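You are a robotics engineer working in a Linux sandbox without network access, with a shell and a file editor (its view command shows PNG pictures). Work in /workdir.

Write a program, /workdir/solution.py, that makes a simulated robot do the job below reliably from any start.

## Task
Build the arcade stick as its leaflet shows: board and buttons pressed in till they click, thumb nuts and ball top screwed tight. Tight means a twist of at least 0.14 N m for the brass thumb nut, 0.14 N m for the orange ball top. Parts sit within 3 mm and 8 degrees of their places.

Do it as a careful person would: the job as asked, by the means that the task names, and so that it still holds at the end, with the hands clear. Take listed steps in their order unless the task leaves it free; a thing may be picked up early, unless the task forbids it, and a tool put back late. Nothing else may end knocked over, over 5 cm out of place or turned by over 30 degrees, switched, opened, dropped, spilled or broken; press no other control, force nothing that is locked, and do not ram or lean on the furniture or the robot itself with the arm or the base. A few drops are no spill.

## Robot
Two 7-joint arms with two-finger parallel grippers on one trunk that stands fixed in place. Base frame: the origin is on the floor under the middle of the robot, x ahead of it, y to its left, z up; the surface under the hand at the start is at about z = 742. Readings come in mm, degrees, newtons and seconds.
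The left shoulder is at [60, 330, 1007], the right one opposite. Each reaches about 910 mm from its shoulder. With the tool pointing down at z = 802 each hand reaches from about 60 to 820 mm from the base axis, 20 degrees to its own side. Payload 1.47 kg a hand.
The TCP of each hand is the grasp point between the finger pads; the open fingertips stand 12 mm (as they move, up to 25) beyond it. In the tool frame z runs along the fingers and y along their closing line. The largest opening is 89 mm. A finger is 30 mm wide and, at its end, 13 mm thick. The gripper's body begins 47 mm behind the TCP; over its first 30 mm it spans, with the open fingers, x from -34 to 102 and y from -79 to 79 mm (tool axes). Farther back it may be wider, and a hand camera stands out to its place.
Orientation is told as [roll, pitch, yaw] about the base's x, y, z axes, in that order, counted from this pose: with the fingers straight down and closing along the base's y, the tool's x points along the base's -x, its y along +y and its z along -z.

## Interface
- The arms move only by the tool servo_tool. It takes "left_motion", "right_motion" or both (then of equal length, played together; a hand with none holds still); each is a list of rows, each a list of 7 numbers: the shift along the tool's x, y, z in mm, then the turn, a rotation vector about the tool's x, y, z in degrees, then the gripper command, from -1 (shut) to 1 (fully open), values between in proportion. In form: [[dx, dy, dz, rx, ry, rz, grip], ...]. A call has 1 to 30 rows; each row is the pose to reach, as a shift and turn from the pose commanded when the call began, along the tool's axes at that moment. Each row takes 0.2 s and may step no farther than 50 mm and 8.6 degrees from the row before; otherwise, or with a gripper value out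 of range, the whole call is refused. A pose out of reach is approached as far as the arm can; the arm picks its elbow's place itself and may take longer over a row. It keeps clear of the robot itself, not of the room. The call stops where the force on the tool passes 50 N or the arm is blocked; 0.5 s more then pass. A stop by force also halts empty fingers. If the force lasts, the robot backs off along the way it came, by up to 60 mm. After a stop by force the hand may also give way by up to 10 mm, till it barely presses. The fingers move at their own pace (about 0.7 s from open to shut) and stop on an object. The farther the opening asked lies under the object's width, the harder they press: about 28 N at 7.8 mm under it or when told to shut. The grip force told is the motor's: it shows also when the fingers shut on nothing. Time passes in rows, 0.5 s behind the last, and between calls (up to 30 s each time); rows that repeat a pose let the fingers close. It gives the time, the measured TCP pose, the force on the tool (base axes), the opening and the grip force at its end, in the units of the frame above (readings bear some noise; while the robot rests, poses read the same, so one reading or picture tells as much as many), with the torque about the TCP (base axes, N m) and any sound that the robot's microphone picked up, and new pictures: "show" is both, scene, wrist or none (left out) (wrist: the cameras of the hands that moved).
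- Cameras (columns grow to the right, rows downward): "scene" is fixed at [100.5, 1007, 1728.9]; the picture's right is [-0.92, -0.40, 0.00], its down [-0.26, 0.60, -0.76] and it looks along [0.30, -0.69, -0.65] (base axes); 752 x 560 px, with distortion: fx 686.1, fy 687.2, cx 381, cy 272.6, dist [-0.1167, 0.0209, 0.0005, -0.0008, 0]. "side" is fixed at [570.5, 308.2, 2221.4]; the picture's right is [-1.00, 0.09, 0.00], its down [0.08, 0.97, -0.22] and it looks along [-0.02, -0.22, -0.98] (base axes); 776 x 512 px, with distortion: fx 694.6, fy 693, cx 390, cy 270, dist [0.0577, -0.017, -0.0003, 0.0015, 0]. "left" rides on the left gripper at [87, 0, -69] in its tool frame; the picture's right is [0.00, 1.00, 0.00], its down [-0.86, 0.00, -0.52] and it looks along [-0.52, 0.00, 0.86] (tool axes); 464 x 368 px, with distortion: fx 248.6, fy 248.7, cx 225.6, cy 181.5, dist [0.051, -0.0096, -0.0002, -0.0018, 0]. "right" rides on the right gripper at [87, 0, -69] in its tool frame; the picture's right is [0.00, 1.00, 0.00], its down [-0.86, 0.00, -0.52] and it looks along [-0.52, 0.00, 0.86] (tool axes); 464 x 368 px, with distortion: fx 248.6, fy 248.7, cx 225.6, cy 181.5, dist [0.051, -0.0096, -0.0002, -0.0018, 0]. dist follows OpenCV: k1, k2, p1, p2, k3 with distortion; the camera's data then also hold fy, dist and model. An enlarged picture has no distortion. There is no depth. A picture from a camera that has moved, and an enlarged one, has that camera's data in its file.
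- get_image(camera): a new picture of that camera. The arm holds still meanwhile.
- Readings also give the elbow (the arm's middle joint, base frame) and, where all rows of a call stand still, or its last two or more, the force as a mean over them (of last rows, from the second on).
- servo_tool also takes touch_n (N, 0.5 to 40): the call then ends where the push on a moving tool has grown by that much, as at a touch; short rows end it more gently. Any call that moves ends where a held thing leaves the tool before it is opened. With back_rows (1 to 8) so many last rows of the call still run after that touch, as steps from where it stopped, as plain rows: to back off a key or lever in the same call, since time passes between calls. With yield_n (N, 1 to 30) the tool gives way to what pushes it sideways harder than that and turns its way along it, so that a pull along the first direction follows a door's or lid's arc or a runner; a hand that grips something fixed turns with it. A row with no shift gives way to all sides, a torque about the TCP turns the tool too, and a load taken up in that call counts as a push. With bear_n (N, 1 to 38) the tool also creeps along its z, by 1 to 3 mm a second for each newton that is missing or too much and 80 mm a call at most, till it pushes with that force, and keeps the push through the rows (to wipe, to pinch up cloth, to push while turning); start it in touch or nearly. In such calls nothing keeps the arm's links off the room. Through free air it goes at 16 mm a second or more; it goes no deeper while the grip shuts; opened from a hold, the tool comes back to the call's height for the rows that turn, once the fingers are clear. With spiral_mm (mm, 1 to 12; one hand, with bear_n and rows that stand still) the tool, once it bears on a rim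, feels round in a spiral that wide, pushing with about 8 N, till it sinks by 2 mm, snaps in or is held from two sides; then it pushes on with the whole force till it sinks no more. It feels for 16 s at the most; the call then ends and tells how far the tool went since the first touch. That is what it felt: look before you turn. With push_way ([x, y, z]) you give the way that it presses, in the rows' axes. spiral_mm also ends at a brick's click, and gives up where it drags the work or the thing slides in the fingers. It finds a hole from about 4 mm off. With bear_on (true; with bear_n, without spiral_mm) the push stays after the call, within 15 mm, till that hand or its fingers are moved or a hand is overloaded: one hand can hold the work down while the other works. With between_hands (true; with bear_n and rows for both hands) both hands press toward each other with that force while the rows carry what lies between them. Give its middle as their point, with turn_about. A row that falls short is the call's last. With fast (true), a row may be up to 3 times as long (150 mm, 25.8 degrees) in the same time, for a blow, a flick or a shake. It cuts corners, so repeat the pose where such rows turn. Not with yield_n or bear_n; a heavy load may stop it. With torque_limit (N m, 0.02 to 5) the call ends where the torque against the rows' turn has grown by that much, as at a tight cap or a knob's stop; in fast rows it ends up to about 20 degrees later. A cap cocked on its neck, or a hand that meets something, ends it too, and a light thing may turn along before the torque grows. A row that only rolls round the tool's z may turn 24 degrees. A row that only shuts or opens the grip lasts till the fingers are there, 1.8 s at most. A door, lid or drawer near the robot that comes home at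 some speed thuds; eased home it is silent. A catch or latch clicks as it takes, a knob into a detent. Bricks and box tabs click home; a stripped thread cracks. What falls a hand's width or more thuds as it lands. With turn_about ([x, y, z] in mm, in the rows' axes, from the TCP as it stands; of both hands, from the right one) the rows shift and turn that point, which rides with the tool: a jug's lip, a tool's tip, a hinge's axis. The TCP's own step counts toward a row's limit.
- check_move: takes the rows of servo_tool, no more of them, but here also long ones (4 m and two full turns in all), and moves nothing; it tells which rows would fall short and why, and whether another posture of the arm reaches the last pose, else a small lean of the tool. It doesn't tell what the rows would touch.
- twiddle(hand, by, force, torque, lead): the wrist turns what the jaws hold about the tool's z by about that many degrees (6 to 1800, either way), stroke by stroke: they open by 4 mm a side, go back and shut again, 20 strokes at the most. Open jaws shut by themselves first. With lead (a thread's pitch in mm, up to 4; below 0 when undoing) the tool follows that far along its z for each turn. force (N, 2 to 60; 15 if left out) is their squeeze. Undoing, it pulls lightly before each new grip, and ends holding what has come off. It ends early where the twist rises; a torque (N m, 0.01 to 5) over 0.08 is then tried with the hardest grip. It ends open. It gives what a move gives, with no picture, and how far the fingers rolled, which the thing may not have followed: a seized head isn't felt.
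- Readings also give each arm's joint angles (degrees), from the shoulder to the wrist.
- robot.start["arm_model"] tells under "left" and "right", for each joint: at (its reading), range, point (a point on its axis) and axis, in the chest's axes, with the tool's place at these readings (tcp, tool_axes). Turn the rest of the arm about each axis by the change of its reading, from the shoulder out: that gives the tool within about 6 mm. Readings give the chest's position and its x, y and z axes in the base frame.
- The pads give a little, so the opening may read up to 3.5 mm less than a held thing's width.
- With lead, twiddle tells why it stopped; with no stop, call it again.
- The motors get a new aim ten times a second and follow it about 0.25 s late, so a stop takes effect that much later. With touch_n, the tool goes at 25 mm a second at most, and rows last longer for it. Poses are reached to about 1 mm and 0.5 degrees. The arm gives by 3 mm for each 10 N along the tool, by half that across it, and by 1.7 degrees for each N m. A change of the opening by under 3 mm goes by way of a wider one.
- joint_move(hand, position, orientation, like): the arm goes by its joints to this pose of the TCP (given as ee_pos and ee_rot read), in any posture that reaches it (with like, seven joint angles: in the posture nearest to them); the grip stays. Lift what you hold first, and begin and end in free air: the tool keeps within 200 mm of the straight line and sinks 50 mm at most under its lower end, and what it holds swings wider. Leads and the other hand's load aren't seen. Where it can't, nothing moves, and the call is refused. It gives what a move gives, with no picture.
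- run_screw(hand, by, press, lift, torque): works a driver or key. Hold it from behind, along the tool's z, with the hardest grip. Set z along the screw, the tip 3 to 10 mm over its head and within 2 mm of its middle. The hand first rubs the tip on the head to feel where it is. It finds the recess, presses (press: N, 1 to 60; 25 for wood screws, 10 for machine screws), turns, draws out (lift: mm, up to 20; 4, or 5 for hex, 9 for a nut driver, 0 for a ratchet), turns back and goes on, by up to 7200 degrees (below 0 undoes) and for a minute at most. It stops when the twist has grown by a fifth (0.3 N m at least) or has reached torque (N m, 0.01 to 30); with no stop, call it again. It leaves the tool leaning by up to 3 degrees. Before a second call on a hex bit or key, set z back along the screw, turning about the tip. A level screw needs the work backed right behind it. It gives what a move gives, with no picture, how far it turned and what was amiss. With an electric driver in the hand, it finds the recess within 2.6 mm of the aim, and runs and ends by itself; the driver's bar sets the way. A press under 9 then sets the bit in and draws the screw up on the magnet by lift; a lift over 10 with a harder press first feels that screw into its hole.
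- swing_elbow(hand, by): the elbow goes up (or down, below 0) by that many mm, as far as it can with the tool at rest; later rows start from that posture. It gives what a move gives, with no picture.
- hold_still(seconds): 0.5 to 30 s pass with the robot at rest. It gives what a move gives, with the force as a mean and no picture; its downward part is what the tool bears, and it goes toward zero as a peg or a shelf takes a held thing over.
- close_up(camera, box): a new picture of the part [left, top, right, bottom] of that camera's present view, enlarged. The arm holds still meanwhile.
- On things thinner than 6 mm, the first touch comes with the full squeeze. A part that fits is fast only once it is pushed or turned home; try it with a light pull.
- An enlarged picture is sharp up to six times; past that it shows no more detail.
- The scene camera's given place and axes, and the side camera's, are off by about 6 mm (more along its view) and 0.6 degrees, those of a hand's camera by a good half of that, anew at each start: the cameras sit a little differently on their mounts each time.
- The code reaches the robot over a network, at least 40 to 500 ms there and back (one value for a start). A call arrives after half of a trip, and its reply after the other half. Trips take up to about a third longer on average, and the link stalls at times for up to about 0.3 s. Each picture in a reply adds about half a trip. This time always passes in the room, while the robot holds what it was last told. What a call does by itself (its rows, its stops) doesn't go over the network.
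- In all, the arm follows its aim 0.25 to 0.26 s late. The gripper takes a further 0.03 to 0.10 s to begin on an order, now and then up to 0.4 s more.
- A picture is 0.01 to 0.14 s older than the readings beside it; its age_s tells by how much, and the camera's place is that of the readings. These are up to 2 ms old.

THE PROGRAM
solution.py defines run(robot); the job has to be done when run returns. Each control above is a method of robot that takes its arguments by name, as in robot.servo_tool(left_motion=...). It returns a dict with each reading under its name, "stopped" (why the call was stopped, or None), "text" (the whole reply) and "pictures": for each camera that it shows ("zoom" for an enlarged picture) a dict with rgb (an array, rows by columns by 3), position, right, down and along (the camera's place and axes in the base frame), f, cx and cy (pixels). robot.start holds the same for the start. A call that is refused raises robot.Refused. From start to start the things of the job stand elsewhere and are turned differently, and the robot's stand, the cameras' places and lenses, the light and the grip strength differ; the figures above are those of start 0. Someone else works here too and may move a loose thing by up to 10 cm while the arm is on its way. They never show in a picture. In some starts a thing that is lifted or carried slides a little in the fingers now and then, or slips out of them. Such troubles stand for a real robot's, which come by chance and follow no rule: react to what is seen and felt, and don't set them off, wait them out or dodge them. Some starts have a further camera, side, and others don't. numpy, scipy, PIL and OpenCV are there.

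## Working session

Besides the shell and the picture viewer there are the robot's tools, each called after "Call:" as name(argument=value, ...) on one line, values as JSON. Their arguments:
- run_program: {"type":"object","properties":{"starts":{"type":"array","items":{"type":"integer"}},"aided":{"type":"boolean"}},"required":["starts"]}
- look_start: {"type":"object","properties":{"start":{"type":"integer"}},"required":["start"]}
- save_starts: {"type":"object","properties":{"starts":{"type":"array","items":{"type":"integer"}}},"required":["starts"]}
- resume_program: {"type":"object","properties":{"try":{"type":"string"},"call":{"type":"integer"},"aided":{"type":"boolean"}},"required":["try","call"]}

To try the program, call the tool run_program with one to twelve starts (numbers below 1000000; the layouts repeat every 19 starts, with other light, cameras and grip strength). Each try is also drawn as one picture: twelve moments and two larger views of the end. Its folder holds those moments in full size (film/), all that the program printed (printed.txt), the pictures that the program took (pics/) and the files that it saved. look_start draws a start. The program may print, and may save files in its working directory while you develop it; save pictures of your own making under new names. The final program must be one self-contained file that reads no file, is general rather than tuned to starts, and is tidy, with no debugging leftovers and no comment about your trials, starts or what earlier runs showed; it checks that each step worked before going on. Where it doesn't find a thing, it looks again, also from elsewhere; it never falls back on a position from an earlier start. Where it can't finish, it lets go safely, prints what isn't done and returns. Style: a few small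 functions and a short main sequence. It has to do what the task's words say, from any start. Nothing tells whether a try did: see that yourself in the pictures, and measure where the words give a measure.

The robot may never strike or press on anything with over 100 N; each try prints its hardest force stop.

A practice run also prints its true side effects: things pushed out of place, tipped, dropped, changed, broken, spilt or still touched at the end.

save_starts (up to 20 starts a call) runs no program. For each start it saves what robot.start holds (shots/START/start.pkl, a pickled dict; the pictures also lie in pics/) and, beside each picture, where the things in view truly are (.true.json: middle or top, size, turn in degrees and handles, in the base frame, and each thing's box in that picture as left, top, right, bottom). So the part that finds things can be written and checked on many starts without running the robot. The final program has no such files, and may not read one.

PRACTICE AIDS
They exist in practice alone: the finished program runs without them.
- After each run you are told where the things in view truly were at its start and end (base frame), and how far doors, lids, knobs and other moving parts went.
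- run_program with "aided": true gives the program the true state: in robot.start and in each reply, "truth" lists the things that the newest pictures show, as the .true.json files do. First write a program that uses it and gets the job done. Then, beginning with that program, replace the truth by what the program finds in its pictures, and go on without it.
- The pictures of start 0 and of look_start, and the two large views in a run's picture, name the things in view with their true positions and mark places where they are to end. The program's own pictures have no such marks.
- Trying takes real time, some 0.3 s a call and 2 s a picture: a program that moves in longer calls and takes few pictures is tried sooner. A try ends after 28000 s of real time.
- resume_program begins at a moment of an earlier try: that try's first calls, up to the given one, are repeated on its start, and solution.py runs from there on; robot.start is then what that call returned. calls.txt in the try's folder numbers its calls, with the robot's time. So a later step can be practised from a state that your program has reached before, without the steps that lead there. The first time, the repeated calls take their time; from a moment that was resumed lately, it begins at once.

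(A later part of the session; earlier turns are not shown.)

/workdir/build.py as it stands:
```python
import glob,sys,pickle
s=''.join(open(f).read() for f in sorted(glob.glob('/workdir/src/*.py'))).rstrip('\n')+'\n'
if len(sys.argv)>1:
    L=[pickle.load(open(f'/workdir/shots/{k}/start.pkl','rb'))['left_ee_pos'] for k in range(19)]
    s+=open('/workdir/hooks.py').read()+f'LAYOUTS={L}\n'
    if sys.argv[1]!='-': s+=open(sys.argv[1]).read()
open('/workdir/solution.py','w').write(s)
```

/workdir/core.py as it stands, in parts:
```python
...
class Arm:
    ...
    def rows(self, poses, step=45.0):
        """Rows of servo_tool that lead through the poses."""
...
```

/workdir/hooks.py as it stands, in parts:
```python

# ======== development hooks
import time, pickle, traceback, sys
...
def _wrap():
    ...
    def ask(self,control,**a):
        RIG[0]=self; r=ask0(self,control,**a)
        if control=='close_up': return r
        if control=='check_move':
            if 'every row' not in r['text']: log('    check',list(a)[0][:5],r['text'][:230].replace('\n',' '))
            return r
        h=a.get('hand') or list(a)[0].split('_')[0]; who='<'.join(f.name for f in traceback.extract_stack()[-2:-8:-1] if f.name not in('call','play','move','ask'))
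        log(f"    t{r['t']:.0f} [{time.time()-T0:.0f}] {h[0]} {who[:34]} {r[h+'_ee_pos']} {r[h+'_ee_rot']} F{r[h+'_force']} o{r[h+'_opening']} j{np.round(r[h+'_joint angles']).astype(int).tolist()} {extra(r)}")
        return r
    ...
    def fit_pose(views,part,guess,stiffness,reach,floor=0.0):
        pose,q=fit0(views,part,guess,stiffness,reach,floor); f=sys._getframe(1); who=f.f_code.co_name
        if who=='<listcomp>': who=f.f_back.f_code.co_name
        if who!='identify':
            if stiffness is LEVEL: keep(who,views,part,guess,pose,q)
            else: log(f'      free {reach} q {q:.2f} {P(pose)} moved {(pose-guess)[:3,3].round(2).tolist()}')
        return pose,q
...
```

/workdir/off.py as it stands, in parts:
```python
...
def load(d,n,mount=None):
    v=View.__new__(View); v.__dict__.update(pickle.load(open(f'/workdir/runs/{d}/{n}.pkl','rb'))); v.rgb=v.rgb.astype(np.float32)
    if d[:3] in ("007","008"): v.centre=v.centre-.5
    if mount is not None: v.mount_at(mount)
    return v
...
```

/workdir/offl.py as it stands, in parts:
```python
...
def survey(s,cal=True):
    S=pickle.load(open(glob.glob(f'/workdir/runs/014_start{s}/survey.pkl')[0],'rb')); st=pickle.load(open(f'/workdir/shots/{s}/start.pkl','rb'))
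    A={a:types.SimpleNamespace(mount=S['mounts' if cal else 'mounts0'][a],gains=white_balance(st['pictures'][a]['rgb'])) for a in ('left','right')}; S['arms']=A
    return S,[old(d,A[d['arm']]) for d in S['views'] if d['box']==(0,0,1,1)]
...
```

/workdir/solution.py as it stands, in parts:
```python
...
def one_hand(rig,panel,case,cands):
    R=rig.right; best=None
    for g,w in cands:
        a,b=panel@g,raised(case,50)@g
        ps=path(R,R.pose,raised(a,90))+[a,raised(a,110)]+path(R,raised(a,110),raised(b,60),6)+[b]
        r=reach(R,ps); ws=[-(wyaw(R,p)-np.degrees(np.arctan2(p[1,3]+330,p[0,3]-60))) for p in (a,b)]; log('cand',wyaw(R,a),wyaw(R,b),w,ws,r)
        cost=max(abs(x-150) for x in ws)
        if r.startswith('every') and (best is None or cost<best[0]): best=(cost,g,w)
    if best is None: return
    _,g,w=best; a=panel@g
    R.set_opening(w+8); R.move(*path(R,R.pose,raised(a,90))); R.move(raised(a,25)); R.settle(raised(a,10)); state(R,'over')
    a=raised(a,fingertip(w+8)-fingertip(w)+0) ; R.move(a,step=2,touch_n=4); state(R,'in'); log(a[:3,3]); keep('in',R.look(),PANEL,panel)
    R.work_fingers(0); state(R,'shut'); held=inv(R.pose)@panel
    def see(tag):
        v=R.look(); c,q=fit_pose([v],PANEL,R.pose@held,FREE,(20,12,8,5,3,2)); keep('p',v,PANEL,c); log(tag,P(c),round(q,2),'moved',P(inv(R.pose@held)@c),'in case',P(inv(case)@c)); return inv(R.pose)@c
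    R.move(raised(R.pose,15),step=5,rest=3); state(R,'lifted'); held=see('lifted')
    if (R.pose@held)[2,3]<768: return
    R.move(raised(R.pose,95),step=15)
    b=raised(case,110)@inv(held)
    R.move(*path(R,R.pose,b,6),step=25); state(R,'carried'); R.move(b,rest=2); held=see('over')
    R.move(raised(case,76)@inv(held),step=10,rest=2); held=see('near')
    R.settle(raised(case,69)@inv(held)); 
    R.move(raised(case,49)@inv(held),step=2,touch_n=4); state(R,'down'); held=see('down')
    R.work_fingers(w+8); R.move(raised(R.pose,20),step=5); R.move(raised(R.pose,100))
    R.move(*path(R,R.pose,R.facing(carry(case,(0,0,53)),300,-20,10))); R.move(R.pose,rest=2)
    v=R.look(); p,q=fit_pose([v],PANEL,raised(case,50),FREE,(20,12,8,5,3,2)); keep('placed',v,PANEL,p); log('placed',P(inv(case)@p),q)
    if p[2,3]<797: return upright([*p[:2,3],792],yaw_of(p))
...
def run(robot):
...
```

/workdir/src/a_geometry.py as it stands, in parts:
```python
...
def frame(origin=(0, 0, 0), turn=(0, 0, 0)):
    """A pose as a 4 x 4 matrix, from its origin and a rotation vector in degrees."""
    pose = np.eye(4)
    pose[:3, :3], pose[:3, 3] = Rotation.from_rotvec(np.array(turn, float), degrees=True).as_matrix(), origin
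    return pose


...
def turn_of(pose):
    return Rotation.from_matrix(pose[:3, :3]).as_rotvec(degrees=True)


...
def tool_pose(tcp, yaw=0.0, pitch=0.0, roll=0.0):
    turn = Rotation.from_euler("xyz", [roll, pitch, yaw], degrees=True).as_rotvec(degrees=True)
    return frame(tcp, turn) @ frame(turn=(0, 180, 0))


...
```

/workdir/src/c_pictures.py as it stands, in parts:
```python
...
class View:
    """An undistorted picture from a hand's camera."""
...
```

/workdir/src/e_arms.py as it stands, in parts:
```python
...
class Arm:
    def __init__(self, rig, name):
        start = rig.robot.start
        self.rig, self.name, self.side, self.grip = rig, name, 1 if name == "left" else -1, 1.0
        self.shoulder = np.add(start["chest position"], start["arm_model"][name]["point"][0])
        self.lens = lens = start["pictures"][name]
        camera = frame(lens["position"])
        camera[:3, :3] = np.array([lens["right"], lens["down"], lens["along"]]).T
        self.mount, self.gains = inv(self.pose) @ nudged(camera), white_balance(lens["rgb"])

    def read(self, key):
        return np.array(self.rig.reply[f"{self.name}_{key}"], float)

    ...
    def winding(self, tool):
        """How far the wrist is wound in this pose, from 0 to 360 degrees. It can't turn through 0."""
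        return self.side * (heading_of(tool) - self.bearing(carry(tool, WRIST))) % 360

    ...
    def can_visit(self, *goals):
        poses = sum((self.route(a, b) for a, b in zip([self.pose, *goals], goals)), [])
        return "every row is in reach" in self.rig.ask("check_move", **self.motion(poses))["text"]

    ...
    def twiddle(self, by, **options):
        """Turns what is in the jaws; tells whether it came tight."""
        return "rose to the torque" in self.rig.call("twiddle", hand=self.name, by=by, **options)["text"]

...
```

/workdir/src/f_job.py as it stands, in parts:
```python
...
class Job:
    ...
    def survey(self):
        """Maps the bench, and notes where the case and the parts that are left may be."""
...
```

```bash
cd /workdir && cat > mock.py <<'E'
import sys,os,glob,pickle,types,copy
s=int(sys.argv[1]); os.makedirs('/tmp/m',exist_ok=True); os.chdir('/tmp/m')
src=open('/workdir/solution.py').read()
a=src.index('# ======== development hooks')
exec(compile(src[:a],'solution.py','exec'))
fit0,id0=fit_pose,identify
def fit_pose(views,part,guess,*a,**k):
    if sys._getframe(1).f_code.co_name!='<listcomp>': fit0(views,part,guess,*a,**k)
    return guess,0.9
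def identify(views,part,guess,floor):
    id0(views,part,guess,floor); return guess,0.9
S=pickle.load(open(f'/workdir/runs/014_start{s}/survey.pkl','rb'))
scan0=Job.scan
def scan(self):
    scan0(self); V=[]
    for d in S['views']:
        if d['box']!=(0,0,1,1): continue
        arm=self.arms[d['arm']=='right']; arm.mount=S['mounts'][d['arm']]
        v=View.__new__(View); v.rgb=np.float32(cv2.imdecode(d['rgb'],1)*arm.gains); v.f,v.centre,v.tool,v.opening,v.arm=d['f'],d['centre'],d['tool'],d['opening'],arm; V.append(v)
    return V
Job.scan=scan
cal0=Arm.calibrate
def cal(self,p):
    m=self.mount
    try: cal0(self,p)
    except Setback: pass
    self.mount=m; return p
Arm.calibrate=cal
exec(compile('\n'*src[:a].count('\n')+src[a:],'solution.py','exec'))
class Robot:
    class Refused(Exception): pass
    def __init__(self):
        self.start=pickle.load(open(f'/workdir/shots/{s}/start.pkl','rb')); self.r={k:v for k,v in self.start.items() if k!='pictures'}
    def pose(self,h): return tool_pose(self.r[h+'_ee_pos'],*self.r[h+'_ee_rot'][::-1])
    def set(self,h,p):
        self.r=dict(self.r); self.r[h+'_ee_pos']=p[:3,3].round(1).tolist(); self.r[h+'_ee_rot']=Rotation.from_matrix((p@frame(turn=(0,180,0)))[:3,:3]).as_euler('xyz',degrees=True).round(1).tolist()
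        arm=[a for a in ARMS if a.name==h][0]; self.r[h+'_joint angles']=[0]*6+[arm.winding(p)-180]
    def servo_tool(self,**k):
        h=list(k)[0].split('_')[0]; rows=np.array(k[h+'_motion']); assert 1<=len(rows)<=30
        import json; json.dumps(k)
        P_=[np.eye(4)]+[frame(r[:3],r[3:6]) for r in rows]
        for a,b in zip(P_,P_[1:]): assert norm((a-b)[:3,3])<=50 and norm(turn_of(inv(a)@b))<=8.6
        self.set(h,self.pose(h)@P_[-1]); self.r[h+'_opening']=max(20,(rows[-1][6]+1)*44.4); self.r['t']+=0.2*len(rows)+0.8; self.r['text']='heard: snap' if k.get('touch_n')==10 else ''
        return self.r
    def check_move(self,**k):
        assert len(list(k.values())[0])<=30; return dict(text='every row is in reach')
    def twiddle(self,**k):
        import json; json.dumps(k); self.r=dict(self.r,text='rose to the torque'); return self.r
    def close_up(self,camera,box):
        assert 0<=box[0]<box[2]<=464 and 0<=box[1]<box[3]<=368,box
        z=464/(box[2]-box[0]); return dict(text='',pictures={'zoom':dict(rgb=np.random.randint(0,255,(374,464,3),np.uint8),f=248.6*z,cx=(225.6-box[0])*z,cy=(181.5-box[1])*z)})
ARMS=[]; i0=Arm.__init__
def init(self,*a): i0(self,*a); ARMS.append(self)
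Arm.__init__=init
run(Robot())
E
python3 build.py - && time python3 mock.py 0; grep -v "^    t" /tmp/m/log.txt | cut -c1-220 | head -120
```

```text
The arcade stick is built.
layout 0
calibrate right [380.0, 114.0, 762.0] yaw -89.3 tilt 0.0
  k002_cal_top q 0.00 [380.0, 114.0, 762.0] yaw -89.3 tilt 0.0 moved [0.0, 0.0, 0.0]
calibrated [380.0, 114.0, 762.0] yaw -89.3 tilt 0.0 mount [ 0.  0. -0.] [-0. -0.  0.]
calibrate left [380.0, 114.0, 762.0] yaw -89.3 tilt 0.0
  k003_cal_top q 0.00 [380.0, 114.0, 762.0] yaw -89.3 tilt 0.0 moved [0.0, 0.0, 0.0]
calibrated [380.0, 114.0, 762.0] yaw -89.3 tilt 0.0 mount [ 0.  0. -0.] [ 0. -0. -0.]
   options inspect [(35, 'l', -135, 20), (35, 'l', -150, 20), (46, 'r', 135, 20), (47, 'r', 150, 20)]
   options inspect [(46, 'r', 135, 20), (47, 'r', 150, 20), (48, 'r', 165, 20), (60, 'r', 120, 20)]
  k004_id_case q 0.90 [376.0, -164.0, 742.0] yaw -89.3 tilt 0.0 moved [0.0, 0.0, 0.0]
 found lever unit [([524, -56, 742], 0, 0.69), ([562, -494, 750], 0, 0.58), ([364, -68, 750], 0, 0.57), ([562, -556, 750], 0, 0.56)]
 found board [([568, 62, 762], 0, 0.69), ([564, -192, 750], 0, 0.32), ([636, -274, 742], 0, 0.3), ([332, 320, 742], 0, 0.25)]
 found top panel [([380, 114, 762], 0, 0.61), ([252, 14, 762], 0, 0.11), ([396, 276, 762], 0, 0.1), ([756, -160, 762], 0, 0.08)]
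 found thumb nut [([666, 254, 742], 0, 0.79), ([532, 308, 742], 0, 0.73), ([670, 324, 742], 0, 0.71), ([580, -104, 753], 90, 0.56), ([514, -362, 742], 0, 0.51), ([610, -104, 750], 0, 0.46), ([866, 328, 753], 90, 0.45)]
 found red button [([584, -352, 742], 0, 0.77), ([720, -420, 742], 0, 0.68), ([576, -566, 759], 90, 0.38), ([558, -556, 750], 0, 0.3), ([372, -479, 759], 90, 0.29)]
 found yellow button [([600, -104, 742], 0, 0.77), ([518, -364, 742], 0, 0.7), ([670, 324, 774], 180, 0.43), ([532, 304, 774], 180, 0.4), ([666, 254, 774], 180, 0.38)]
 found green button [([556, -184, 742], 0, 0.8), ([624, -282, 742], 0, 0.72), ([570, 82, 742], 0, 0.53), ([566, 48, 742], 0, 0.51), ([312, 319, 759], 90, 0.37)]
 found blue button [([528, -126, 742], 0, 0.81), ([542, -276, 742], 0, 0.76), ([710, -530, 750], 0, 0.3), ([370, -480, 759], 90, 0.27), ([748, -546, 759], 90, 0.25)]
 found white button [([652, -404, 742], 0, 0.63), ([653, -210, 756], 90, 0.51), ([680, 108, 742], 0, 0.49), ([683, -266, 756], 90, 0.48), ([661, -116, 756], 90, 0.46)]
 found sleeve [([458, 290, 742], 0, 0.61), ([608, 386, 742], 0, 0.6), ([684, -218, 750], 0, 0.45), ([626, 377, 748], 90, 0.39)]
 found dust washer [([576, 148, 762], 0, 0.79), ([560, -182, 742], 0, 0.39), ([720, -234, 750], 0, 0.38), ([394, -40, 742], 0, 0.37)]
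 found ball top [([612, 386, 750], 0, 0.73), ([696, -224, 742], 0, 0.21), ([698, -194, 750], 0, 0.18), ([670, -240, 750], 0, 0.15)]
STEP 0 lever unit (-80, -4, 7) t143 [103]
   options inspect [(8, 'r', 150, 0), (9, 'r', 165, 0), (9, 'r', 135, 0), (10, 'r', 180, 0)]
   options inspect [(9, 'r', -150, 0), (13, 'r', -90, 0), (14, 'r', -135, 0), (16, 'r', -105, 0)]
  k005_id_case q 0.90 [376.0, -164.0, 742.0] yaw -89.3 tilt 0.0 moved [0.0, 0.0, 0.0]
   options inspect [(11, 'r', -150, 0), (11, 'r', -135, 0), (11, 'r', -120, 0), (11, 'r', -75, 0)]
   options inspect [(6, 'r', -90, 0), (6, 'r', -75, 0), (9, 'r', -45, 0), (10, 'r', 150, 0)]
  k006_id_lever q 0.90 [524.0, -56.0, 742.0] yaw 0.0 tilt 0.0 moved [0.0, 0.0, 0.0]
   options take [(8, 'r', 180, 0, True), (8, 'l', 180, 0, True), (13, 'l', 0, 0, True), (19, 'r', 0, 0, True)]
  k007_take_lever q 0.90 [524.0, -56.0, 742.0] yaw 0.0 tilt 0.0 moved [0.0, 0.0, 0.0]
  k008_check_grasp_lever q 0.90 [524.0, -56.0, 772.0] yaw -0.0 tilt 0.0 moved [0.0, 0.0, 0.0]
      free 3 q 0.90 [524.0, -56.0, 772.0] yaw -0.0 tilt 0.0 moved [0.0, 0.0, 0.0]
      free 8 q 0.90 [524.0, -56.0, 772.0] yaw -0.0 tilt 0.0 moved [0.0, 0.0, 0.0]
   options insert [(1, 'r', -89, 0), (17, 'r', 91, 0)]
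  k009_check_grasp_lever q 0.90 [371.1, -84.1, 775.0] yaw 90.7 tilt 0.0 moved [0.0, 0.0, 0.0]
      free 3 q 0.90 [371.1, -84.1, 775.0] yaw 90.7 tilt 0.0 moved [0.0, 0.0, 0.0]
      free 8 q 0.90 [371.1, -84.1, 775.0] yaw 90.7 tilt 0.0 moved [0.0, 0.0, 0.0]
   options inspect [(18, 'r', 135, 0), (19, 'r', 120, 0), (20, 'r', 150, 0), (23, 'r', 165, 0)]
   options inspect [(30, 'r', -165, 20), (32, 'r', -135, 20), (35, 'r', -150, 20), (40, 'r', -105, 20)]
  k010_id_lever q 0.90 [371.07, -84.05, 749.0] yaw -89.3 tilt 0.0 moved [0.0, 0.0, 0.0]
DONE lever unit case [376.0, -164.0, 742.0] yaw -89.3 tilt 0.0
STEP 1 board (40, 8, 13.5) t188 [130]
   options inspect [(8, 'r', -150, 0), (9, 'r', -165, 0), (10, 'r', -90, 0), (10, 'r', 180, 0)]
   options inspect [(8, 'r', -90, 0), (11, 'r', 150, 0), (13, 'r', 135, 0), (15, 'r', 120, 0)]
  k011_id_case q 0.90 [376.0, -164.0, 742.0] yaw -89.3 tilt 0.0 moved [0.0, 0.0, 0.0]
   options inspect [(14, 'r', -60, 0), (15, 'r', -75, 0), (15, 'r', -45, 0), (16, 'r', -30, 0)]
   options inspect [(9, 'r', 0, 0), (18, 'r', -120, 0), (19, 'r', 120, 0), (21, 'r', -135, 0)]
  k012_id_board q 0.90 [568.0, 62.0, 762.0] yaw -87.8 tilt 0.0 moved [0.0, 0.0, 0.0]
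   options take [(20, 'r', -178, 0, True), (21, 'l', -178, 0, True), (26, 'l', 2, 0, True), (44, 'r', 2, 0, True)]
  k013_take_board q 0.90 [568.0, 62.0, 762.0] yaw -87.8 tilt 0.0 moved [0.0, 0.0, 0.0]
  k014_check_grasp_board q 0.90 [568.0, 62.0, 792.0] yaw -87.8 tilt 0.0 moved [0.0, 0.0, 0.0]
      free 3 q 0.90 [568.0, 62.0, 792.0] yaw -87.8 tilt 0.0 moved [0.0, 0.0, 0.0]
      free 8 q 0.90 [568.0, 62.0, 792.0] yaw -87.8 tilt 0.0 moved [0.0, 0.0, 0.0]
   options insert [(3, 'r', -179, 0)]
  k015_check_grasp_board q 0.90 [384.5, -203.9, 776.5] yaw -89.4 tilt 0.0 moved [0.0, 0.0, 0.0]
      free 3 q 0.90 [384.5, -203.9, 776.5] yaw -89.4 tilt 0.0 moved [0.0, 0.0, 0.0]
      free 8 q 0.90 [384.5, -203.9, 776.5] yaw -89.4 tilt 0.0 moved [0.0, 0.0, 0.0]
   options inspect [(9, 'r', 180, 0), (9, 'r', -165, 0), (9, 'r', -150, 0), (10, 'r', -135, 0)]
   options inspect [(6, 'r', -120, 0), (7, 'r', -105, 0), (8, 'r', -90, 0), (10, 'r', 120, 0)]
  k016_id_board q 0.90 [384.46, -203.9, 757.5] yaw -89.3 tilt 0.0 moved [0.0, 0.0, 0.0]
DONE board case [376.0, -164.0, 742.0] yaw -89.3 tilt 0.0
STEP 2 top panel (0, 0, 50.0) t238 [134]
   options inspect [(14, 'r', -90, 0), (17, 'r', -150, 0), (18, 'r', -105, 0), (18, 'r', -165, 0)]
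   options inspect [(9, 'r', -150, 0), (11, 'r', -165, 0), (13, 'r', 180, 0), (15, 'r', 165, 0)]
  k017_id_case q 0.90 [376.0, -164.0, 742.0] yaw -89.3 tilt 0.0 moved [0.0, 0.0, 0.0]
   options inspect [(18, 'r', -120, 0), (18, 'r', -135, 0), (18, 'r', -150, 0), (19, 'r', -165, 0)]
   options inspect [(11, 'r', 180, 0), (13, 'r', 165, 0), (15, 'r', 150, 0), (21, 'r', 135, 0)]
  k018_id_top q 0.90 [380.0, 114.0, 762.0] yaw -89.3 tilt 0.0 moved [0.0, 0.0, 0.0]
   options take [(35, 'l', 56, 45, True), (42, 'l', 91, 45, True), (45, 'r', -33, 45, True), (46, 'l', 22, 45, True)]
  k019_take_top q 0.90 [380.0, 114.0, 762.0] yaw -89.3 tilt 0.0 moved [0.0, 0.0, 0.0]
  k020_check_grasp_top q 0.90 [380.0, 114.0, 792.0] yaw -89.3 tilt 0.0 moved [0.0, 0.0, 0.0]
      free 3 q 0.90 [380.0, 114.0, 792.0] yaw -89.3 tilt 0.0 moved [0.0, 0.0, 0.0]
      free 8 q 0.90 [380.0, 114.0, 792.0] yaw -89.3 tilt 0.0 moved [0.0, 0.0, 0.0]
   options insert [(0, 'l', 56, 45)]
  k021_check_grasp_top q 0.90 [376.0, -164.0, 831.0] yaw -89.3 tilt 0.0 moved [0.0, 0.0, 0.0]
      free 3 q 0.90 [376.0, -164.0, 831.0] yaw -89.3 tilt 0.0 moved [0.0, 0.0, 0.0]
      free 8 q 0.90 [376.0, -164.0, 831.0] yaw -89.3 tilt 0.0 moved [0.0, 0.0, 0.0]
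   options inspect [(22, 'l', -165, 0), (22, 'l', 180, 0), (23, 'l', -150, 0), (24, 'l', -135, 0)]
   options inspect [(23, 'l', -105, 0), (26, 'r', -90, 0), (27, 'r', -105, 0), (28, 'l', 90, 0)]
  k022_id_top q 0.90 [376.0, -164.0, 792.0] yaw -89.3 tilt 0.0 moved [0.0, 0.0, 0.0]
DONE top panel case [376.0, -164.0, 742.0] yaw -89.3 tilt 0.0
STEP 3 thumb nut (-118, 68, 53.0) t287 [138]
   options inspect [(33, 'l', 75, 0), (34, 'l', 60, 0), (35, 'l', 45, 0), (36, 'l', 150, 0)]
   options inspect [(11, 'l', 150, 0), (30, 'l', -90, 0), (35, 'l', 135, 0), (39, 'l', 15, 20)]
  k023_id_thumb q 0.90 [666.0, 254.0, 742.0] yaw 0.0 tilt 0.0 moved [0.0, 0.0, 0.0]
   options take [(9, 'l', 45, 0, True), (14, 'l', 30, 0, True), (15, 'l', -150, 0, True), (20, 'l', 60, 0, True)]
  k024_take_thumb q 0.90 [666.0, 254.0, 742.0] yaw 0.0 tilt 0.0 moved [0.0, 0.0, 0.0]
  k025_check_grasp_thumb q 0.90 [666.0, 254.0, 772.0] yaw 0.0 tilt 0.0 moved [0.0, 0.0, 0.0]
      free 3 q 0.90 [666.0, 254.0, 772.0] yaw 0.0 tilt 0.0 moved [0.0, 0.0, 0.0]
      free 8 q 0.90 [666.0, 254.0, 772.0] yaw 0.0 tilt 0.0 moved [0.0, 0.0, 0.0]
   options insert [(0, 'l', 61, 0), (0, 'l', 46, 0), (1, 'l', 76, 0), (1, 'l', 31, 0)]
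  k026_insert_top q 0.90 [376.0, -164.0, 792.0] yaw -89.3 tilt 0.0 moved [0.0, 0.0, 0.0]
  k027_check_grasp_thumb q 0.90 [442.6, -45.2, 823.0] yaw 15.7 tilt 0.0 moved [0.0, 0.0, 0.0]
      free 3 q 0.90 [442.6, -45.2, 823.0] yaw 15.7 tilt 0.0 moved [0.0, 0.0, 0.0]
      free 8 q 0.90 [442.6, -45.2, 823.0] yaw 15.7 tilt 0.0 moved [0.0, 0.0, 0.0]
   options inspect [(7, 'l', 90, 0), (8, 'l', 105, 0), (10, 'l', 120, 0), (11, 'l', 135, 0)]
   options inspect [(8, 'l', 150, 0), (9, 'l', 165, 0), (11, 'l', 180, 0), (12, 'l', -165, 0)]
  k028_id_thumb q 0.90 [442.62, -45.22, 799.0] yaw -89.3 tilt 0.0 moved [0.0, 0.0, 0.0]
   options inspect [(7, 'l', 120, 0), (7, 'l', 105, 0), (7, 'l', 90, 0), (7, 'l', 135, 0)]
   options inspect [(9, 'l', 180, 0), (10, 'l', -165, 0), (12, 'l', -150, 0), (17, 'l', -135, 0)]
  k029_id_thumb q 0.90 [442.62, -45.22, 795.8] yaw -89.3 tilt 0.0 moved [0.0, 0.0, 0.0]
DONE thumb nut case [376.0, -164.0, 742.0] yaw -89.3 tilt 0.0
STEP 4 thumb nut (-118, -68, 53.0) t347 [155]
   options inspect [(23, 'l', 90, 0), (27, 'l', 150, 0), (27, 'l', 180, 0), (38, 'l', 120, 0)]
   options inspect [(10, 'l', 150, 0), (13, 'l', 180, 0), (31, 'l', -150, 0), (40, 'l', -165, 0)]
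  k030_id_thumb q 0.90 [532.0, 308.0, 742.0] yaw 0.0 tilt 0.0 moved [0.0, 0.0, 0.0]
   options take [(219, 'l', 75, 0, True), (222, 'l', 90, 0, True), (223, 'l', -105, 0, True), (226, 'l', 75, 10, False)]
  k031_take_thumb q 0.90 [532.0, 308.0, 742.0] yaw 0.0 tilt 0.0 moved [0.0, 0.0, 0.0]
  k032_check_grasp_thumb q 0.90 [532.0, 308.0, 772.0] yaw -0.0 tilt 0.0 moved [0.0, 0.0, 0.0]
      free 3 q 0.90 [532.0, 308.0, 772.0] yaw -0.0 tilt 0.0 moved [0.0, 0.0, 0.0]
      free 8 q 0.90 [532.0, 308.0, 772.0] yaw -0.0 tilt 0.0 moved [0.0, 0.0, 0.0]
   options insert [(0, 'l', 46, 0), (0, 'l', 31, 0), (1, 'l', 61, 0), (1, 'l', 16, 0)]
  k033_insert_top q 0.90 [376.0, -164.0, 792.0] yaw -89.3 tilt 0.0 moved [0.0, 0.0, 0.0]
  k034_check_grasp_thumb q 0.90 [306.6, -46.8, 823.0] yaw -29.3 tilt 0.0 moved [0.0, 0.0, 0.0]
      free 3 q 0.90 [306.6, -46.8, 823.0] yaw -29.3 tilt 0.0 moved [0.0, 0.0, 0.0]
      free 8 q 0.90 [306.6, -46.8, 823.0] yaw -29.3 tilt 0.0 moved [0.0, 0.0, 0.0]
   options inspect [(19, 'l', 180, 0), (35, 'l', 180, 20), (36, 'l', 135, 20), (40, 'r', 180, 0)]
   options inspect [(425, 'l', 120, 20), (514, 'r', 120, 20), (523, 'l', -120, 20), (596, 'r', -120, 20)]
  k035_id_thumb q 0.90 [306.63, -46.8, 799.0] yaw -89.3 tilt 0.0 moved [0.0, 0.0, 0.0]
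real	5m18.239s
user	5m20.764s
sys	0m28.008s
```

```bash
cd /workdir && cat > var1.py <<'E'
def variant(s,robot):
    global TWIST
    TWIST={17:0.4,2:0.6,15:1.0}.get(s,0.25)
    screw0=Job.screw
    def screw(self,arm,part,pose,seat):
        if len(self.done)==3 or part is BALL: screw0(self,arm,part,pose,seat)
    Job.screw=screw
    n=[0]; survey0=Job.survey
    def survey(self):
        n[0]+=1
        if n[0]>4: raise KeyError('enough')
        survey0(self)
    Job.survey=survey
E
python3 build.py var1.py
```

```text
(no output)
```

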